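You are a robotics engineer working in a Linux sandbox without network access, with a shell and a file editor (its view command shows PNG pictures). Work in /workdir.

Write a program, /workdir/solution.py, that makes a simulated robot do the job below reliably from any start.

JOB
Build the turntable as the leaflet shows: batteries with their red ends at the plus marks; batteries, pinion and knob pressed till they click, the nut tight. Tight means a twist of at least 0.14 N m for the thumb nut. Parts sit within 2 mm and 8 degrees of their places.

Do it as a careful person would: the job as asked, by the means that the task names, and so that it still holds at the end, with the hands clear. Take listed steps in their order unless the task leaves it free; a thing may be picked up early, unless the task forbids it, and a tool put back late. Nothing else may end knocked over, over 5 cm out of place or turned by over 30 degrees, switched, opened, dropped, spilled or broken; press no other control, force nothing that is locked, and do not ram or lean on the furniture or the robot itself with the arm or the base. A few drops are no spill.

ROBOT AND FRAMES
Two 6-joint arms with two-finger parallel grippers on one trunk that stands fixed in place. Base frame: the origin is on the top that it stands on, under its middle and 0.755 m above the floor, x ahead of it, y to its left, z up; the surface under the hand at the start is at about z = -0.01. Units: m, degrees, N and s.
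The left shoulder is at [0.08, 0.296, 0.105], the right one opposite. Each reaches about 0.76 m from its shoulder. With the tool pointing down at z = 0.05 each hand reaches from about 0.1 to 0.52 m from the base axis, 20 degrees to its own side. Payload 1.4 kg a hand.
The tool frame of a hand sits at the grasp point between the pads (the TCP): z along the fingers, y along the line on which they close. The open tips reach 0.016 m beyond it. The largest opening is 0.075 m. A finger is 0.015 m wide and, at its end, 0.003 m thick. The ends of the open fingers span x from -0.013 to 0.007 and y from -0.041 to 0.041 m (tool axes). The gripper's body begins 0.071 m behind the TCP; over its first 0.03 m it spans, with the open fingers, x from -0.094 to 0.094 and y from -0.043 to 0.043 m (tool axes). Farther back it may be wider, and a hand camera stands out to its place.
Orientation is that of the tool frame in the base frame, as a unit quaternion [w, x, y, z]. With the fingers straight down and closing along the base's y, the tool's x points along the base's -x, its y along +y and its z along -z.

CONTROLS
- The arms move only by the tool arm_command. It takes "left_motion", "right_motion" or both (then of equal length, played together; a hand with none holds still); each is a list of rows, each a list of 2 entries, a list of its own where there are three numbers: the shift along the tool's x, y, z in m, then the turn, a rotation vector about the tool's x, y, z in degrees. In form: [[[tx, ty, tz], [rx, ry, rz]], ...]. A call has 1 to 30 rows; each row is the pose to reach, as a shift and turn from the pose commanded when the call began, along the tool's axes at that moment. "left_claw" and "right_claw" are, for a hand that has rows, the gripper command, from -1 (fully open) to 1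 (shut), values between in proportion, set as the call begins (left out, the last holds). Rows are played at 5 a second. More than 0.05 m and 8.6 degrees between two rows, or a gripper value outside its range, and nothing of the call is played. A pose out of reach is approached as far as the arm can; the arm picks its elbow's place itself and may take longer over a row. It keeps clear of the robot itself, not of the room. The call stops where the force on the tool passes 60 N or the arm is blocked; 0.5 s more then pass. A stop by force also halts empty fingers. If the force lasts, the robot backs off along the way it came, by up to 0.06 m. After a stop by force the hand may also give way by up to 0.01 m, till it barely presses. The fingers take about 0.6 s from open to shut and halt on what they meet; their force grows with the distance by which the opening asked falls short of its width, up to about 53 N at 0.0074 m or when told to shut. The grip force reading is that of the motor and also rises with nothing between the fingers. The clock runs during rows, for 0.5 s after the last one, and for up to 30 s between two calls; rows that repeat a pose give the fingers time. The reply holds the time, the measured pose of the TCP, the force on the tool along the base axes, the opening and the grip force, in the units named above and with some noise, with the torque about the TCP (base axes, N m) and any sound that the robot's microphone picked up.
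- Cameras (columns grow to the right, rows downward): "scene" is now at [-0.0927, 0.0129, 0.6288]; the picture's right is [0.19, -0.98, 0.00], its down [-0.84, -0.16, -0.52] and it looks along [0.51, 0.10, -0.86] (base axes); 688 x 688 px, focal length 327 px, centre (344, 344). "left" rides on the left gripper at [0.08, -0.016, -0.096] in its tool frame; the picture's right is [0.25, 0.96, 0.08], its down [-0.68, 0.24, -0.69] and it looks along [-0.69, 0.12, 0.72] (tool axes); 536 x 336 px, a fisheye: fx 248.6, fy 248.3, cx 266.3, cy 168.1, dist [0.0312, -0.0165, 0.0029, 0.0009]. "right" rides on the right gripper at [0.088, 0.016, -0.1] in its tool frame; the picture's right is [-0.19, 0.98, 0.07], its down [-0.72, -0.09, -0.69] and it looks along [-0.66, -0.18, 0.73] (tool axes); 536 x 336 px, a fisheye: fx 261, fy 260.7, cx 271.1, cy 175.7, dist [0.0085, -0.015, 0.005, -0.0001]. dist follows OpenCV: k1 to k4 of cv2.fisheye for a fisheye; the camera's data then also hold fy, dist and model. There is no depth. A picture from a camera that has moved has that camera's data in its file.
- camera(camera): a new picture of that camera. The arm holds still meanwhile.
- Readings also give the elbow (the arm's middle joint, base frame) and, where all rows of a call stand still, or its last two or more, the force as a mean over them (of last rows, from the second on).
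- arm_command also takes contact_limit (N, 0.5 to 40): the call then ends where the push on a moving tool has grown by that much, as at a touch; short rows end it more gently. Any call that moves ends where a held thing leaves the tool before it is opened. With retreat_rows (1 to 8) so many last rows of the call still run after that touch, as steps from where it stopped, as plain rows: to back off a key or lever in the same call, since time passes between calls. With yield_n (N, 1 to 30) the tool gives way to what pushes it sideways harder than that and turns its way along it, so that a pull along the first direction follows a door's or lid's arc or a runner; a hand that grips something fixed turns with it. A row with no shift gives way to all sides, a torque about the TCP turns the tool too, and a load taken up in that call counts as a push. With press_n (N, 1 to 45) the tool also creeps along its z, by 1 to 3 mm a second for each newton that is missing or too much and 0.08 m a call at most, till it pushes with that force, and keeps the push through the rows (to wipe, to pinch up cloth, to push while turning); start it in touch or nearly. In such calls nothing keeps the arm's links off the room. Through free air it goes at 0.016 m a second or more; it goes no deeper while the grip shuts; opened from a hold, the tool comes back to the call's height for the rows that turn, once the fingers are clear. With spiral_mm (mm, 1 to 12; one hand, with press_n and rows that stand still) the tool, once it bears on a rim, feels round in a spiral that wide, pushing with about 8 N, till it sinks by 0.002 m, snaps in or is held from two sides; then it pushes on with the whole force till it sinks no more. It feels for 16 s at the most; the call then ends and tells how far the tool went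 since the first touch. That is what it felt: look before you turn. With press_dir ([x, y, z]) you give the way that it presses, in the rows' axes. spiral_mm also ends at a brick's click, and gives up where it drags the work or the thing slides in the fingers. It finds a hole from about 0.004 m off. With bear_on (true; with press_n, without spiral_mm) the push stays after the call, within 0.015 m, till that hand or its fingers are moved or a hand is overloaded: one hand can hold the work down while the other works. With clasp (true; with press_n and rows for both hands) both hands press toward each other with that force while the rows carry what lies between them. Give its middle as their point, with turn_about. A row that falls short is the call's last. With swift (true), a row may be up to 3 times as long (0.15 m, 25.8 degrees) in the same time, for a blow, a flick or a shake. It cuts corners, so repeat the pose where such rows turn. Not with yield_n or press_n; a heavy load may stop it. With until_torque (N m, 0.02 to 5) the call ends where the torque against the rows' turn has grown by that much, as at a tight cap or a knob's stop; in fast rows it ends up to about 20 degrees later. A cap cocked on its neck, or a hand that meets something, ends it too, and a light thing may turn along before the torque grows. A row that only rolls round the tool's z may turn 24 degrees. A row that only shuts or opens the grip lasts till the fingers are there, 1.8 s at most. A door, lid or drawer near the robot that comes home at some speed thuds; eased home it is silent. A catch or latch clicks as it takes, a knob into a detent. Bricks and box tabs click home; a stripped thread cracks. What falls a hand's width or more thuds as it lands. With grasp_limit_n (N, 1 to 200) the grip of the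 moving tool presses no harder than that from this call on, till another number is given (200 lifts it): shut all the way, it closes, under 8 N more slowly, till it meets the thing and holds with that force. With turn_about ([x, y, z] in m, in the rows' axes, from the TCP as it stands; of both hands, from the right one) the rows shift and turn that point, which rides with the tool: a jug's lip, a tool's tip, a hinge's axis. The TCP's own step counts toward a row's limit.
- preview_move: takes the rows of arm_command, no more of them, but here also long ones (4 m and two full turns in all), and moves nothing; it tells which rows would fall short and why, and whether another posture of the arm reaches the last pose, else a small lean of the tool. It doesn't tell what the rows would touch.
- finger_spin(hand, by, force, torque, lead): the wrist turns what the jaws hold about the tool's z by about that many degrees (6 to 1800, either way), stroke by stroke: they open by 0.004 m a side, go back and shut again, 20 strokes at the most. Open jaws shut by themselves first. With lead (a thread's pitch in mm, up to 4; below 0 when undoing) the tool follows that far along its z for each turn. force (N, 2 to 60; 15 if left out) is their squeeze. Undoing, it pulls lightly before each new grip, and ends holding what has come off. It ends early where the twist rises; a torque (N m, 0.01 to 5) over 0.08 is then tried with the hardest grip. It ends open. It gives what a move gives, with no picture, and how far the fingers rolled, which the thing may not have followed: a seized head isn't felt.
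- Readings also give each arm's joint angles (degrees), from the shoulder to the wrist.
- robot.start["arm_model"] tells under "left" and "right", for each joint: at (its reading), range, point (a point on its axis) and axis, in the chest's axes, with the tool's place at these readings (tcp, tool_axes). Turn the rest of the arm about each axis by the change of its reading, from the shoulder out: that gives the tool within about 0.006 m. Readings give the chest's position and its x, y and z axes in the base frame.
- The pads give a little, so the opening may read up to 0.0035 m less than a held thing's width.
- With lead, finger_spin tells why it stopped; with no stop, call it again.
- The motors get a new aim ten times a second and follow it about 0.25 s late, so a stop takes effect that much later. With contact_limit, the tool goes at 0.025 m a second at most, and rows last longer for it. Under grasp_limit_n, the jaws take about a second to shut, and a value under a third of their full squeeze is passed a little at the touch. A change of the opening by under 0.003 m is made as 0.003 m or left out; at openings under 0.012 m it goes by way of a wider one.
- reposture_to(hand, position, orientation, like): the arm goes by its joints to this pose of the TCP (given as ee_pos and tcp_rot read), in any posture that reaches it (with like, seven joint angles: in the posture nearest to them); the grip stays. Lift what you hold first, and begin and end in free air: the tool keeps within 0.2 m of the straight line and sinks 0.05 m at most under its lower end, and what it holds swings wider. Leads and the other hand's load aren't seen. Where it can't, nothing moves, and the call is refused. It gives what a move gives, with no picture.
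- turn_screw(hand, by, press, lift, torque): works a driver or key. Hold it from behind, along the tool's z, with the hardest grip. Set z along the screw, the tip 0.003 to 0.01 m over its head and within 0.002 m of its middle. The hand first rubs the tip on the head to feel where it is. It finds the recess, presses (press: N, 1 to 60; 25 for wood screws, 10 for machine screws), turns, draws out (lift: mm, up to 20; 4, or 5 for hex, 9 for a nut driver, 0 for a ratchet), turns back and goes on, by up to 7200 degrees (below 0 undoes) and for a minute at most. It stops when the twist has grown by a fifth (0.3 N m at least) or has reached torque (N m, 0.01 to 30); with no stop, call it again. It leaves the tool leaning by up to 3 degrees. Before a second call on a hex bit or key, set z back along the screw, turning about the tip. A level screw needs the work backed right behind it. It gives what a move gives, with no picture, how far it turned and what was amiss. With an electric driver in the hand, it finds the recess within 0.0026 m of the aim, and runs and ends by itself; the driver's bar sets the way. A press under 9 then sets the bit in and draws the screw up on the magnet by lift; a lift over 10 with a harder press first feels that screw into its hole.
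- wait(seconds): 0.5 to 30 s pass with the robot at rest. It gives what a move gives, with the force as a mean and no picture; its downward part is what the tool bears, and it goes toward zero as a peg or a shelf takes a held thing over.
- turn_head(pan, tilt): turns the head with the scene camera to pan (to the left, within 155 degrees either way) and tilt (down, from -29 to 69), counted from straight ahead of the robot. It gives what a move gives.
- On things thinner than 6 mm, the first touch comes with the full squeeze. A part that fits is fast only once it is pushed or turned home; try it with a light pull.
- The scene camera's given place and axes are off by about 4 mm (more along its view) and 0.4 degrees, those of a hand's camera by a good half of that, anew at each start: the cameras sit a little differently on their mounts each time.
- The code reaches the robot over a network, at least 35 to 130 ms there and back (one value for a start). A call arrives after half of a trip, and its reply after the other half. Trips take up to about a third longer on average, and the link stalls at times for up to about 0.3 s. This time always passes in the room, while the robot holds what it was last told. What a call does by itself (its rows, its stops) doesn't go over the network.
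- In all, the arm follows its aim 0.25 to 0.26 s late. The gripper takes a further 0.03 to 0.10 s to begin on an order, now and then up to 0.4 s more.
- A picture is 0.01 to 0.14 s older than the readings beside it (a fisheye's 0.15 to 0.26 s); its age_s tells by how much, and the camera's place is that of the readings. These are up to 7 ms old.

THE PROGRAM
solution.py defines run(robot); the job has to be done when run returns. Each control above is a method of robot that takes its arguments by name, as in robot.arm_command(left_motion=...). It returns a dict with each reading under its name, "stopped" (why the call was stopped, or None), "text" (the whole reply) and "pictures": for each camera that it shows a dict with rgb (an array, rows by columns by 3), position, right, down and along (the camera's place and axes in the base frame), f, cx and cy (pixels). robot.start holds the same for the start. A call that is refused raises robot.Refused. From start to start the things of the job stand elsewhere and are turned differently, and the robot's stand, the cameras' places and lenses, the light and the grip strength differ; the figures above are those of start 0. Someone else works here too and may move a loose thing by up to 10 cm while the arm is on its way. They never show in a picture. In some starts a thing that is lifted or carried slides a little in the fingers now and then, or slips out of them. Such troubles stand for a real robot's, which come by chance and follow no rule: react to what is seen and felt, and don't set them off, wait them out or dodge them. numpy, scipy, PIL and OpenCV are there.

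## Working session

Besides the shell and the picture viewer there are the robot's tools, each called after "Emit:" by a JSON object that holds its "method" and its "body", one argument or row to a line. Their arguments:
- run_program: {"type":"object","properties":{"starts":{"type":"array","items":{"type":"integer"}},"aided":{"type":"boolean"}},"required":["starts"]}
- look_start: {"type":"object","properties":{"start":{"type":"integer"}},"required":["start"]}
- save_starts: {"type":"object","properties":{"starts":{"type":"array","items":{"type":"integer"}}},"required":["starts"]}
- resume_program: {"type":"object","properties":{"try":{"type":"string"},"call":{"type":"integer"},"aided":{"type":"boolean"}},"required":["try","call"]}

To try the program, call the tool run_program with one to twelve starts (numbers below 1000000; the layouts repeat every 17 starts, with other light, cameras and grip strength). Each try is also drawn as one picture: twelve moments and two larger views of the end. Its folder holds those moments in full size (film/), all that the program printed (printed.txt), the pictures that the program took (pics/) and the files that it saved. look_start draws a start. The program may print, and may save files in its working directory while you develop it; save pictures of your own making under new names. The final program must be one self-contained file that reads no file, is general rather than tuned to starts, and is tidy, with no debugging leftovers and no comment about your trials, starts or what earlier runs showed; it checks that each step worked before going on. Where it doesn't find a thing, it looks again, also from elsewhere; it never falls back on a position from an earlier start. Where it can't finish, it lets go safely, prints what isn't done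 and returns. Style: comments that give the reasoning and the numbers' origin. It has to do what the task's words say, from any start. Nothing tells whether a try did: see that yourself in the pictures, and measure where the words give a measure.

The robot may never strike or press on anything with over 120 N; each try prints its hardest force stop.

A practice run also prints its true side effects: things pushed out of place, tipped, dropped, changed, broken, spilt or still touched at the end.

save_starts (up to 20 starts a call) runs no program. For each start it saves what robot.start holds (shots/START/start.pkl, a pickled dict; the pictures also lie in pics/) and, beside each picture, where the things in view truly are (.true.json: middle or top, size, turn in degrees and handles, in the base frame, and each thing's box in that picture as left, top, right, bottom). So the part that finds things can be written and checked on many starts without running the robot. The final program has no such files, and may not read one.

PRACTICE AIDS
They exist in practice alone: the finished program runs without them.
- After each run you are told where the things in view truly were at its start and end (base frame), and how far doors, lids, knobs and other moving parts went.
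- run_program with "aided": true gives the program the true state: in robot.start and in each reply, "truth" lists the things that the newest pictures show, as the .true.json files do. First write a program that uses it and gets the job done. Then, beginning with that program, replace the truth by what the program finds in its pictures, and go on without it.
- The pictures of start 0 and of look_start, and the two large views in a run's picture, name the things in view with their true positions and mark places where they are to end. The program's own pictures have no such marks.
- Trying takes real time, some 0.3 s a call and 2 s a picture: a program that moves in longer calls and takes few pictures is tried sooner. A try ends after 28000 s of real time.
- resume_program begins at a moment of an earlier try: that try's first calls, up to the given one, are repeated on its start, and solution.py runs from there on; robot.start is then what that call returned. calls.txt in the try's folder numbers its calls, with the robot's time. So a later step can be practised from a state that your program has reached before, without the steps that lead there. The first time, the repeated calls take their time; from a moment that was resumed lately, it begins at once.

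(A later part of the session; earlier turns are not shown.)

```bash
cd /workdir; cat src/65_search* src/75_survey* src/95_run*
```

```text
# ----------------------------------------------------------------------------
# Finding things: colours, seen from above, suggest places; fitted outlines decide.
# ----------------------------------------------------------------------------

SURE = 0.62  # parts get marks from about 0.5 up, shadows and other things up to 0.6
CELL = 2.5 * MM
TABLE = np.mgrid[-0.1:0.7:CELL, -0.65:0.85:CELL, 0:1].transpose(1, 2, 3, 0)[:, :, 0]


def from_above(pictures, images, heights):
    """The mean of some images, one for each picture, over the table's cells.

    Near views count most, and nan stands for pixels that tell nothing.
    """
    points = TABLE + np.multiply.outer(heights, UP)
    total, weights = np.zeros(TABLE.shape[:2]), np.full(TABLE.shape[:2], 0.02)
    for picture, image in zip(pictures, images):
        # Farther off than twice the camera's height, the view is too flat to be of use.
        cell, reach = (picture.eye - TABLE[0, 0])[:2] / CELL, 2 * abs(picture.eye[2]) / CELL
        near = tuple(slice(max(0, int(middle - reach)), int(middle + reach) + 1) for middle in cell)
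        values = picture.sample(picture.pixels(points[near]), np.float32(np.where(picture.clear > 0.5, image, np.nan)))
        weight = ~np.isnan(values) * (0.2 / length(points[near] - picture.eye)) ** 4
        total[near] += weight * np.nan_to_num(values)
        weights[near] += weight
    return np.float32(total / weights)


def around(reach):
    """x and y (mm) of a square of cells round the origin."""
    count = int(reach / CELL)
    return np.mgrid[-count:count + 1, -count:count + 1] * CELL / MM


def find_board(room, pictures):
    """Places the board where its near edge and its notch best divide blue from wood."""
    blueness = [np.tanh(4 * (picture.smooth @ [-1, 0, 1]) / (picture.smooth @ [1, 0, 1] + 0.1) + 0.4)
                for picture in pictures]
    seen = from_above(pictures, blueness, room.level)
    x, y = around(0.62)
    shape = np.float32(board_covers(x, y))
    border = (shape - cv2.GaussianBlur(shape, (0, 0), 15 * MM / CELL)) * (x < 120) * (abs(y) < 540)

    def match(yaw):
        turned = cv2.warpAffine(border, cv2.getRotationMatrix2D((len(x) // 2,) * 2, yaw, 1), x.shape)
        _, score, _, cell = cv2.minMaxLoc(cv2.filter2D(seen, -1, turned, borderType=cv2.BORDER_CONSTANT))
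        return score, yaw, cell[::-1]

    _, yaw, _ = max(map(match, np.arange(-30.0, 31, 3)))
    _, yaw, cell = max(map(match, np.arange(yaw - 2, yaw + 2.1, 0.25)))
    room.board.pose = placed(turn(z=yaw), TABLE[cell] + room.level * UP)


def balance_colours(arm, pictures):
    """Sets a camera's gains so that the board comes out in its own blue."""
    room = arm.room
    points = TABLE[board_covers(*room.on_board(TABLE)) & room.is_open(TABLE)][::7] + room.level * UP
    colours = np.vstack([picture.colours_at(points)[picture.sees(points)] for picture in pictures])
    blueness = colours[:, 2] - colours[:, 0]
    arm.gains = arm.gains * BOARD_BLUE / np.median(colours[blueness > np.percentile(blueness, 30)], axis=0)


def patches(room, seen, radius, count):
    """The places where a round patch of this radius stands out most in a view from above."""
    distance = np.hypot(*around(radius + 0.015)) * MM
    inside, outside = distance < radius, (distance > radius) & (distance < radius + 0.015)
    score = cv2.filter2D(seen * room.is_open(TABLE), -1, inside / inside.sum() - outside / outside.sum())
    places = []
    for _ in range(count):
        place = TABLE[np.unravel_index(score.argmax(), score.shape)]
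        places.append(place + room.ground(place) * UP)
        score[length(TABLE - place) < radius + 0.012] = -1
    return places


def blotted(cells, shape):
    """A mask of this shape that covers a cloud of cells and the small gaps between them."""
    cells, mask = cells.round().astype(int), np.zeros(shape, np.uint8)
    mask[tuple(cells[((cells >= 0) & (cells < shape)).all(1)].T)] = 1
    return cv2.morphologyEx(mask, cv2.MORPH_CLOSE, None)


def sight(room, part, picture, doubt, slide=0, nudge=np.zeros(6)):
    """Fits a part near its last pose, after a nudge and after sliding its outline by up to so many px."""
    solids, others = part.kind.solids, [picture.hand, *room.beside(part)]
    start, reaches = nudged(part.pose, nudge), (6, 4, 2.5)
    if slide:
        start = slid(picture, solids, start, others, slide)
        # If the outline fits best over there, the part may well be there.
        doubt = doubt + np.outer(*[difference(part.pose, start)] * 2)
    if slide > 20:
        reaches = (10, *reaches)
    return Fit(picture, solids, part.pose, doubt, others, reaches, start)


def find_big(room, kind, pictures):
    """The housing or the platter, in pictures whose poses may still be some degrees off."""
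    grey = kind.solids[0].shades.mean()
    images = [likeness(picture.smooth, grey, hue_spread=0.12, shade_spread=1.5) for picture in pictures]
    places = patches(room, from_above(pictures, images, room.level + FLOOR * MM), kind.radius, 3)
    # The fit takes in a turn of 8 degrees; turns nearly square to the board are tried first.
    # The round platter is turned about a point beside its middle, so as to try other distances.
    aside = shift(0.03 * (kind is PLATTER))
    for skew, place in itertools.product((0, 15, -15, 30, -30, 45), places):
        rim = place + 0.1 * circle(24)
        views = sorted(pictures, key=lambda view: -view.sees(rim).mean() / length(view.eye - place))[:3]
        guesses = [Part(kind, placed(room.board.pose, place) @ turn(z=skew + 90 * k) @ aside) for k in range(4)]
        fits = [sight(room, guess, view, spread(30, 30, 6, 10), slide=40) for guess in guesses for view in views]
        best = max(fits, key=lambda fit: fit.support * (fit.count > 80))
        log('big', kind.name, skew, np.array([fit.support for fit in fits]))
        if best.support > 0.7 and best.count > 80:
            return Part(kind, placed(turn(z=heading(best.pose[:3, 0])), np.r_[best.pose[:2, 3], place[2]]))
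    return None


def resemblance(room, part, pose, picture):
    """How well the picture's colours agree with those of the part at this pose, from 0 to 1."""
    kind = part.kind
    core = apply(pose, kind.middle + 0.7 * (kind.skin[::1 + len(kind.skin) // 80] - kind.middle))
    rays = unit(core - picture.eye)
    depth, colours = cast_rays([(kind.solids, pose)], picture.eye, rays)
    shown = picture.sees(core) & (depth < cast_rays(room.beside(part), picture.eye, rays)[0])
    alike = likeness(picture.colours_at(core)[shown], colours[shown], 0.5, 2.0 if kind.solids[0].mirrors else 1.0)
    return alike.sum() / max(shown.sum(), len(core) / 2)


def mark_of(room, part, fit, picture):
    """How much a fit looks like the part, by its edges and its colours, from 0 to 1."""
    return (fit.support + fit.weakest) / 2 * resemblance(room, part, fit.pose, picture) ** 0.4


def postures(room, kind, body, place):
    """The ways in which a part may rest with this body of it over a place."""
    turns = [turn(z=spin) for spin in ((0, 30, 60) if kind is RED_GEAR else (0,))]
    if kind.rolls:
        turns += [turn(z=yaw) @ turn(y=90) for yaw in range(0, 360, 24)]
    grounds = room.ground(place + kind.reach * circle(12))
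    rests = list(itertools.product(turns, set(grounds)))
    if len(rests) > len(turns):
        # It may also lean on the board's edge.
        downhill = unit((grounds.mean() - grounds) @ circle(12))
        rests += [(swing(UP, UP + downhill * np.ptp(grounds) / kind.reach) @ pose, grounds.min()) for pose in turns]
    poses = []
    for pose, ground in rests:
        x, y, _ = place - apply(pose, UP * (body.bottom + body.top) / 2)
        poses.append(placed(pose, (x, y, ground - apply(pose, kind.skin)[:, 2].min())))
    return poses


def lay_to_rest(room, part):
    """Takes a tilt and a height out of a part's pose that are more likely the fit's error than true."""
    axis = part.pose[:3, 2]
    nearest = UP * np.sign(axis[2]) if abs(axis[2]) > 0.7 else unit(axis * [1, 1, 0])
    if np.radians(angle_between(axis, nearest)) * part.kind.reach < (5 if room.is_flat_under(part) else 2.5) * MM:
        part.pose = about(part.middle, swing(axis, nearest)) @ part.pose
    part.pose = shift(z=max(0, room.sunk(part) - 1 * MM)) @ part.pose


def near_views(pictures, place):
    """Up to three pictures that show a place from about as near as any does."""
    views = sorted((view for view in pictures if view.sees(place + 0.015 * circle(8)).all()),
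                   key=lambda view: length(view.eye - place))
    return [view for view in views[:3] if length(view.eye - place) < 1.5 * length(views[0].eye - place)]


def rate(room, part, views):
    """Fits a guess to some pictures, and gives it a mark from 0 to 1."""
    if not views:
        return 0
    # The guess may be off by much of the part's length, but hardly in height.
    part.pose = sight(room, part, views[0], part.spread(20, 1.5, 6, 10), slide=18).pose
    doubt, marks, counts = part.spread(5, 2, 8, 10), [0], [1]
    for view in views:
        fit = sight(room, part, view, doubt, slide=6)
        marks.append(mark_of(room, part, fit, view))
        counts.append(fit.count)
        if max(marks) < 0.25:
            break
        if view is views[0] or fit.support > 0.5:
            part.pose, doubt = fit.pose, fit.doubt + part.spread(1.5, 0.7, 0.3, 0.3)
    return np.average(marks, weights=counts)


def plausibility(room, part):
    """Under 1 for a guess that cuts into something known, that lies although such parts
    mostly stand, or that is where a hand has gone in vain."""
    kind, points = part.kind, apply(inverse(part.pose), room.points())
    inside = (length(points[:, :2]) < kind.radius - 3 * MM) & (abs(points[:, 2] - kind.height / 2) < kind.height / 2)
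    lying = {BATTERY: 1, POST: 0.95, KNOB: 0.95}.get(kind, 0.8)
    misses = sum(length(place - part.middle) < 0.02 for place in room.missed)
    return (0.75 if inside.sum() > 5 else 1) * (lying if part.pose[2, 2] < 0.7 else 1) * 0.9 ** min(misses, 3)


def search(room, kind, pictures, hunches):
    """The mark and the best guess for a part of this kind that isn't known yet. Hunches are places to try first."""
    known, best = room.points(without=room.board), (0, None)
    hidden = [cv2.resize(blotted(view.pixels(known)[:, ::-1] / 4 - 0.4, view.size[::-1] // 4), view.size)
              for view in pictures]

    def suggest(body, cue):
        images = (np.where(mask, np.nan, cue(view, body)) for view, mask in zip(pictures, hidden))
        # At this height there is the body, whether it stands or lies.
        seen = from_above(pictures, images, room.ground(TABLE) + min(body.top, 2 * kind.radius) - 2 * MM)
        seen *= 1 - blotted((known - TABLE[0, 0])[:, :2] / CELL, seen.shape)
        return [(body, place) for place in patches(room, seen, body.radius, 8)]

    def colour(view, body):
        return likeness(view.smooth, body.shades[1], 0.5, 0.9) * view.standing_out

    def shape(view, body):
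        return view.roundness(0.8 * view.focal[0] * body.radius / (view.eye[2] - room.level))

    def seeds():
        yield from ((kind.solids[0], place) for place in hunches)
        by_colour = [*itertools.chain(*zip(*(suggest(body, colour) for body in kind.solids[:2])))]
        yield from by_colour[:4]
        # Bright metal takes on the colours of what is round it.
        yield from suggest(kind.solids[0], shape)
        yield from by_colour[4:]

    for body, place in seeds():
        views = near_views(pictures, place)
        for pose in postures(room, kind, body, place):
            part = Part(kind, pose)
            mark = rate(room, part, views)
            if mark > best[0]:
                best = max(best, (mark * plausibility(room, part), part), key=lambda entry: entry[0])
        log('search', kind.name, place * 1e3, best[0])
        if best[0] > SURE:
            break
    return best


# ----------------------------------------------------------------------------
# Getting to know the table.
# ----------------------------------------------------------------------------

def look_round(arms, offset):
    """Pictures from the lookouts, as (arm, data). The right arm only turns its hand toward its wall."""
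    lookouts = {"left": [(swivel, 0) for swivel in (-70, -50, -25, 0, 25, 50, 75, 100)],
                "right": [(70, 0), (50, 0), (25, 0), (10, -90), (10, -45), (0, 0)]}
    shots = []
    for arm in arms:
        for swivel, yaw in lookouts[arm.side]:
            view = arm.lookout(swivel, yaw + offset)
            arm.play(arm.links.sweep(arm.pose, view) + [view])
            arm.look()
            shots.append((arm, arm.data))
    return shots


def developed(shots, only=None):
    return [arm.develop(data, OPEN) for arm, data in shots if only in (arm, None)]


def get_bearings(room, arms):
    """Finds the board, the housing and the platter, and calibrates the arms on them. Returns the pictures."""
    for arm in arms:
        arm.play(arm.links.sweep(arm.pose, arm.lookout(arm.links.joints(arm.pose)[0])), width=OPEN)
        calibrate_mount(arm)
    shots = []
    for offset in (0, 20, -20):
        shots += look_round(arms, offset)
        find_board(room, developed(shots))
        for arm in arms:
            balance_colours(arm, developed(shots, arm))
        room.housing = find_big(room, HOUSING, developed(shots))
        platter = find_big(room, PLATTER, developed(shots))
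        if room.housing and platter:
            break
    else:
        raise Defeat("the housing or the platter isn't to be seen")
    room.parts += [room.housing, platter]
    calibrate_links(room, arms, platter)
    room.board.pose[2, 3] = room.housing.pose[2, 3]
    find_board(room, developed(shots))
    for arm in arms:
        arm.choose_rest()
    return developed(shots)


def photograph(arms, point, height, side=UP):
    """A list with a picture of a point, taken from about this side; empty if no arm gets there."""
    for arm in sorted(arms, key=lambda arm: length(arm.links.base - point)):
        options, space = [], Space(arm)
        for yaw, pitch, roll, angle in itertools.product(
                range(-120, 121, 20), (-20, 0, 20, 35), (-25, 0, 25), (22, 32)):
            view = viewpoint(arm, point, height, yaw, pitch, roll, angle)
            off_side = angle_between((view @ arm.mount)[:3, 3] - point, side)
            options.append((length(np.array([off_side / 25, pitch / 25, roll / 25, yaw / 150])) ** 2, view))
        _, view = cheapest(options, lambda view: 2 * space.cost(view, OPEN, enough=0.025), limit=2 * CRAMPED)
        if view is not None:
            with contextlib.suppress(Trouble):
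                arm.travel(view, OPEN)
                return [arm.look()]
    log('no view', point)
    return []


def survey(room, arms, stagger=0.0):
    """Pictures all over the open table, in a winding order. Each covers about 0.15 m each way."""
    spots = np.array([(x, y + stagger, 0) for row, y in enumerate(np.linspace(-0.5, 0.5, 8))
                      for x in np.linspace(-0.27, 0.1, 4)[::(-1) ** row] - stagger / 2])
    spots = [spot for spot in apply(room.board.pose, spots)
             if room.is_open(spot) and all(length((spot - arm.links.base)[:2]) > 0.09 for arm in arms)]
    return [picture for spot in spots for picture in photograph(arms, spot, 0.125)]


def close_ups(arms, point, sides):
    return [picture for side in sides for picture in photograph(arms, point, 0.075, side)]


def hollowness(kind, pose, picture):
    """How much darker than its rim the middle of a part's underside is."""
    middle, rim = (np.median(picture.colours_at(apply(pose, radius * circle(12))))
                   for radius in (1.5 * MM, 0.75 * kind.radius))
    return np.log((rim + 0.05) / (middle + 0.05))


def glint(kind, pose, picture):
    """How much a small spot near a part's top outshines what is round it."""
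    spots = cv2.morphologyEx(np.log(picture.smooth + 0.1), cv2.MORPH_TOPHAT, np.ones((5, 5))).max(-1)
    near = np.mgrid[-3:4, -3:4, -3:8].reshape(3, 1, -1).T + kind.top * UP
    return picture.sample(picture.pixels(apply(pose, near * MM)), spots).max()


def tell_ends(room, arms, part):
    """A lying knob or post has about the same outline either way round. But the knob has a dark hole in its
    underside and the post a glinting ball on its top. Good views of either give 0.5 to 0.8, others under 0.4."""
    kind, evidence = part.kind, 0
    cue, flip = hollowness if kind is KNOB else glint, about(UP * kind.top * MM / 2, turn(x=180))
    for yaw in (0, 180, 35, 215, -35, 145):
        for picture in close_ups(arms, part.middle, [UP + 1.5 * apply(turn(z=yaw), part.pose[:3, 2])]):
            fit = sight(room, part, picture, part.spread(4, 1, 2, 6), slide=10)
            if fit.support > 0.55:
                part.pose = fit.pose
            evidence += np.maximum(0, [cue(kind, pose, picture) for pose in (fit.pose, fit.pose @ flip)]) ** 2 @ (1, -1)
            log('ends', round(evidence, 2), round(fit.support, 2))
        if abs(evidence) > 0.7 ** 2:
            break
    if evidence < 0:
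        part.pose = part.pose @ flip


def find(room, arms, kind, pictures):
    """Adds one more part of a kind to the room. A doubtful guess gets close pictures, and after
    every two of those the table is photographed anew. The list of pictures grows."""
    hunches = []
    # The more pictures have failed to show anything better, the less of a mark a guess needs.
    for attempt, needed in enumerate((SURE, 0.54, 0.5, 0.47, 0.44, 0.42, 0.4, 0.37, 0.34)):
        mark, part = search(room, kind, pictures, hunches)
        log('FIND', kind.name, attempt, round(mark, 2), part and part.middle * 1e3, part and part.pose[:3, 2])
        if mark > needed:
            if kind in (KNOB, POST) and part.pose[2, 2] < 0.7:
                tell_ends(room, arms, part)
            lay_to_rest(room, part)
            room.parts.append(part)
            return
        if part and attempt % 3 < 2:
            hunches.insert(0, part.middle)
            pictures += close_ups(arms, part.middle, UP + apply(turn(z=70 * attempt), [(0, 0.8, 0), (0, -0.8, 0)]))
        else:
            pictures += survey(room, arms, 0.07 * np.cos(attempt))
    raise Defeat(f"a {kind.name} isn't to be seen")


def find_again(room, arms, part):
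    """Looks for a part that has been moved or has fallen, beginning round its last place."""
    room.parts = [other for other in room.parts if other is not part]
    room.missed.append(part.middle)
    middle = np.r_[part.middle[:2], room.level]
    pictures = [picture for spot in (middle, *(middle + 0.08 * circle(8)[::2]))
                for picture in photograph(arms, spot, 0.125)]
    if part is room.housing or part.kind is PLATTER:
        found = find_big(room, part.kind, pictures) or find_big(room, part.kind, survey(room, arms))
        if not found:
            raise Trouble(f"the {part.kind.name} isn't to be seen")
        room.parts.append(part)
        room.place(part, found.pose)
    else:
        find(room, arms, part.kind, pictures)


def find_plus_sides(room, pictures):
    """For each bay, the side in y that is redder: there are the plus mark and a red end plate."""
    sides = []
    for x in BAYS:
        redness = 0
        patch = np.array(list(itertools.product(range(x - 5, x + 6, 2), range(26, 46, 2), [FLOOR]))) * MM
        ends = [apply(room.housing.pose, patch * [1, side, 1]) for side in (1, -1)]
        for picture in pictures:
            if picture.sees(np.vstack(ends)).all():
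                change = (picture.colours_at(ends[0]) - picture.colours_at(ends[1])).mean(0)
                redness += change @ [2, -1, -1] / length(picture.eye - ends[0][0]) ** 4
        log('redness', redness)
        sides.append(1 if redness > 0 else -1)
    return sides


# ----------------------------------------------------------------------------
# The job.
# ----------------------------------------------------------------------------

# Parts of plain colours are looked for first, so that the dull ones aren't mistaken for them.
KIT = (RED_GEAR, BLUE_GEAR, YELLOW_GEAR, *[BATTERY] * 3, *[POST] * 4, KNOB, NUT, MOTOR, PINION)


class Job:
    def __init__(self, robot):
        self.room = Room()
        self.arms = left, right = [Arm(robot, side, self.room) for side in ("left", "right")]
        left.other, right.other = right, left
        self.seats = leaflet_steps((1, 1, 1))  # those still to fill
        self.lost = []

    def prepare(self):
        room, arms = self.room, self.arms
        pictures = get_bearings(room, arms)
        arms.sort(key=lambda arm: length(arm.links.base - room.housing.middle))
        pictures += survey(room, arms)
        plus_sides = find_plus_sides(room, pictures)
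        room.housing.kind = Kind("housing", housing_solids(plus_sides))
        self.seats = leaflet_steps(plus_sides)
        for kind in KIT:
            find(room, arms, kind, pictures)

    def free_hands(self):
        """After trouble: draws the hands back, and puts down what they still hold."""
        for arm in self.arms:
            if arm.held and arm.held.seat is not None:
                let_go(arm, SPARE_AT_SEAT)
            if arm.pose[2, 3] < 0.125:
                with contextlib.suppress(Trouble):
                    arm.lift(40)
            if arm.held:
                arm.set_fingers(0, rows=3)
                if arm.holds(arm.held.kind):
                    put_down(arm, stopovers(self.room, self.arms, arm.held))
                else:
                    self.lost.append(arm.held)
                    arm.held = None

    def carry(self, seat):
        """Brings a part one leg nearer to its seat."""
        leg = next_leg(self.room, self.arms, seat)
        pick_up(leg)
        if leg.stop is not None:
            put_down(leg.arm, [leg.stop])
        elif ground_rises(self.room, leg.tool, leg.opening) > 1.5:
            # The ground has kept the fingers from a deep grip, and at the seat the part might twist out of it.
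            put_down(leg.arm, stopovers(self.room, self.arms, leg.part))
        else:
            Fitting(leg.arm, seat).build_in()

    def fill(self, seat):
        troubled = False
        for _ in range(16):
            try:
                if troubled:
                    self.free_hands()
                while self.lost:
                    find_again(self.room, self.arms, self.lost[-1])
                    self.lost.pop()
                troubled = False
                if seat.filled:
                    return
                checkpoint(seat.kind.name, self)
                self.carry(seat)
            except Trouble as trouble:
                print(f"Trying again, as {trouble}.")
                log('TROUBLE', trouble); on_trouble()
                troubled = True
                if isinstance(trouble, Missing):
                    self.lost.append(trouble.part)
        raise Defeat(f"the {seat.kind.name} doesn't get into its place")

    def build(self):
        while self.seats:
            self.fill(self.seats[0])
            seat = self.seats.pop(0)
            if seat.kind is PLATTER:
                # From now on it hides most of the housing, so its edges have to stand in.
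                housing = self.room.housing
                housing.kind = Kind("housing", housing.kind.solids + platter_solids(seat.place[2]))
                self.room.parts = [part for part in self.room.parts if part.kind is not PLATTER]


def run(robot):
    job = Job(robot)
    try:
        job.prepare()
        job.build()
        print("The turntable is built.")
    except (Trouble, Defeat) as trouble:
        print(f"Stopped, as {trouble}. Not built in:", ", ".join(seat.kind.name for seat in job.seats))
        with contextlib.suppress(Trouble):
            job.free_hands()
    for arm in job.arms:
        with contextlib.suppress(Trouble):
            arm.park()
```

```bash
cd /workdir; cat dev/lg; cat dev/odd; cat dev/tr; cat dev/stub; cat dev/fat; cat dev/ed.py; cat dev/build.py
```

```text
#!/bin/bash
# lg run from to [width]
awk -v a=$2 -v b=$3 '/^  #[0-9]+ /{n=substr($1,2)+0} n>=a&&n<=b' /workdir/runs/$1/log.txt | grep -v "camera\|^way 1\|^search" | sed 's/  */ /g;s/\[ /[/g' | cut -c1-${4:-170}
#!/bin/bash
# only the unusual legs of runs
python /workdir/dev/sm.py "$@" | sed 's/NOTE refit [0-9. ]*//g' | grep -Ev "^[a-z ]* #[0-9]* m\.[4-9][0-9]* m\.[4-9][0-9]* g (g )?rel[0-4]\.[0-9] (P[1-4] (low[-0-9.]* ){1,3}(<snap F[0-9.]*>|SEAT-?[01]\.[0-9]/0\.[5-9][0-9]*)|down[-0-9.]* m\.[5-9][0-9]*) load" | cut -c1-${W:-210}
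#!/bin/bash
# tr run k before after : log round the k-th trouble
f=/workdir/runs/$1/log.txt; n=$(grep -n "^TROUBLE" $f | sed -n "$2p" | cut -d: -f1)
head -$((n-1)) $f | grep -v "camera\|preview\|^way 1\|^search\|^housing" | tail -$3 | sed 's/  */ /g;s/\[ /[/g' | cut -c1-${W:-200}
tail -n +$n $f | grep -v "camera\|preview\|^way 1\|^search\|^housing" | head -$((1+$4)) | sed 's/  */ /g;s/\[ /[/g' | cut -c1-${W:-200}
#!/bin/bash
# stub "args for dev_run"
printf "import sys;sys.path.insert(0,'/workdir/dev');import lib\ndef run(robot): lib.dev_run(robot,$1)\n" > /workdir/solution.py
#!/bin/bash
# self-contained build with the logging harness
cd /workdir; (for f in src/*.py; do cat $f; echo; done; sed 's/^Kind.__reduce__.*//;s/^_ki=.*//' dev/hook.py; cat <<'P'
import types
_m=types.ModuleType('lib');sys.modules['lib']=_m
for _k,_v in list(globals().items()):
    if isinstance(_v,(type,types.FunctionType)) and _v.__module__==Job.__module__: _v.__module__='lib' if _v is not Job else _v.__module__;setattr(_m,_k,_v)
Job.__module__='lib'
Kind.__reduce__=lambda s:(_kind,(s.name,)) if KINDS_BY_NAME[s.name] is s else (Kind,(s.name,s.solids,s.width,s.top,s.depth))
def spy(robot,n=0):
    global SPY
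    SPY=Spy(robot,n);return SPY
P
echo "def run(robot): dev_run(robot,$1)") > solution.py
def sub(f,a,b):
    f=f if '/' in f else [g for g in __import__('glob').glob('/workdir/src/*.py') if f in g][0]
    s=open(f).read();assert a in s,(f,a);open(f,'w').write(s.replace(a,b))
def between(f,a,b,new):
    f=f if '/' in f else [g for g in __import__('glob').glob('/workdir/src/*.py') if f in g][0]
    s=open(f).read();i=s.index(a);j=s.index(b,i+1) if b else len(s);open(f,'w').write(s[:i]+new+s[j:])
# concatenates src into one tidy file without the dev calls, and lints it
import ast,glob,re,sys,builtins
DEV={'log','show','truth_of','checkpoint','on_trouble'}
src='\n\n\n'.join(open(f).read().strip('\n') for f in sorted(glob.glob('/workdir/src/*.py')))+'\n'
lines=src.split('\n')
hits=[n for n in ast.walk(ast.parse(src)) if isinstance(n,ast.Expr) and isinstance(n.value,ast.Call) and getattr(n.value.func,'id','') in DEV]
for n in sorted(hits,key=lambda n:(n.lineno,n.col_offset),reverse=True):
    assert n.lineno==n.end_lineno
    l=lines[n.lineno-1].encode();a,b=l[:n.col_offset].decode(),l[n.end_col_offset:].decode()
    assert not b.strip(),l
    lines[n.lineno-1]=re.sub(r';\s*$','',a) if a.strip() else '\0'
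out='\n'.join(l for l in lines if l!='\0')
tree=ast.parse(out)
names=[n for n in ast.walk(tree) if isinstance(n,ast.Name)]
loaded={n.id for n in names if isinstance(n.ctx,ast.Load)}|{n.attr for n in ast.walk(tree) if isinstance(n,ast.Attribute) and isinstance(n.ctx,ast.Load)}
defs={n.name for n in ast.walk(tree) if isinstance(n,(ast.FunctionDef,ast.ClassDef))}
stored={n.id for n in names if isinstance(n.ctx,ast.Store)}|defs|{a.arg for a in ast.walk(tree) if isinstance(a,ast.arg)}|{(a.asname or a.name) for a in ast.walk(tree) if isinstance(a,ast.alias)}|{h.name for h in ast.walk(tree) if isinstance(h,ast.ExceptHandler)}
attrs={n.attr for n in ast.walk(tree) if isinstance(n,ast.Attribute) and isinstance(n.ctx,ast.Store)}
print('undefined',{n.id for n in names}-stored-set(dir(builtins)),'unused',(stored|attrs)-loaded-{'_','run','__init__',None})
for f in ast.walk(tree):
    if isinstance(f,ast.FunctionDef):
        ns=[n for n in ast.walk(f) if isinstance(n,ast.Name)]
        u=({n.id for n in ns if isinstance(n.ctx,ast.Store)}|{a.arg for a in f.args.args})-{n.id for n in ns if isinstance(n.ctx,ast.Load)}-{'_','self'}
        if u: print('unused in',f.name,u)
for i,l in enumerate(out.split('\n')):
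    if len(l)>120: print('long',i+1,len(l),l.strip()[:50])
open(sys.argv[1] if len(sys.argv)>1 else '/workdir/solution.py','w').write(out);print(out.count('\n'),'lines')
```

```bash
cd /workdir; grep -h "slid?" -A1 runs/05[0-5]_*/printed.txt | grep -v "^--" | cut -c1-190 | head -120; cat dev/lib.py | head -150
```

```text
# dev access to the sources as one namespace
import glob,os,sys,pickle,time,json
os.environ.setdefault('OPENBLAS_NUM_THREADS','1')
for _f in sorted(glob.glob('/workdir/src/*.py'))+['/workdir/dev/hook.py']: exec(compile(open(_f).read(),_f,'exec'))
campose=camera_pose;readpose=read_pose
def spy(robot,n=0):
    global SPY
    SPY=Spy(robot,n);return SPY
def shots(f):
    f=open(f,'rb');out=[]
    while True:
        try: out.append(pickle.load(f))
        except Exception: return out
def save(f,rgb):
    if rgb.dtype!=np.uint8: rgb=np.clip(rgb*255,0,255).astype(np.uint8)
    cv2.imwrite(f,rgb[...,::-1] if rgb.ndim==3 else rgb)
def draw(pic,items,size=420,pad=14,box=None,text=None,both=False):
    """items: list of pixel arrays"""
    allp=np.vstack(items) if box is None else np.array(box,float)
    if not len(allp): allp=np.array([[0,0],[536,336]])
    c=(allp.min(0)+allp.max(0))/2;h=(allp.max(0)-allp.min(0)).max()/2+pad;k=size/(2*h)
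    M=np.array([[k,0,size/2-k*c[0]],[0,k,size/2-k*c[1]]])
    im=np.clip(cv2.warpAffine(pic.smooth,M,(size,size),flags=cv2.INTER_CUBIC)*255,0,255).astype(np.uint8);raw=im.copy()
    for px,col in zip(items,[(0,255,0),(255,0,255),(0,255,255),(255,255,0)]*9):
        for p in px: cv2.circle(im,tuple(((p*k+M[:,2])*16).astype(int).tolist()),12,col,-1,cv2.LINE_AA,4)
    if text: cv2.putText(im,text,(3,14),0,.45,(255,255,0),1)
    return np.hstack([raw,im]) if both else im
def tile(ims,cols):
    ims=list(ims)
    while len(ims)%cols: ims.append(np.zeros_like(ims[0]))
    return np.vstack([np.hstack(ims[k:k+cols]) for k in range(0,len(ims),cols)])
```

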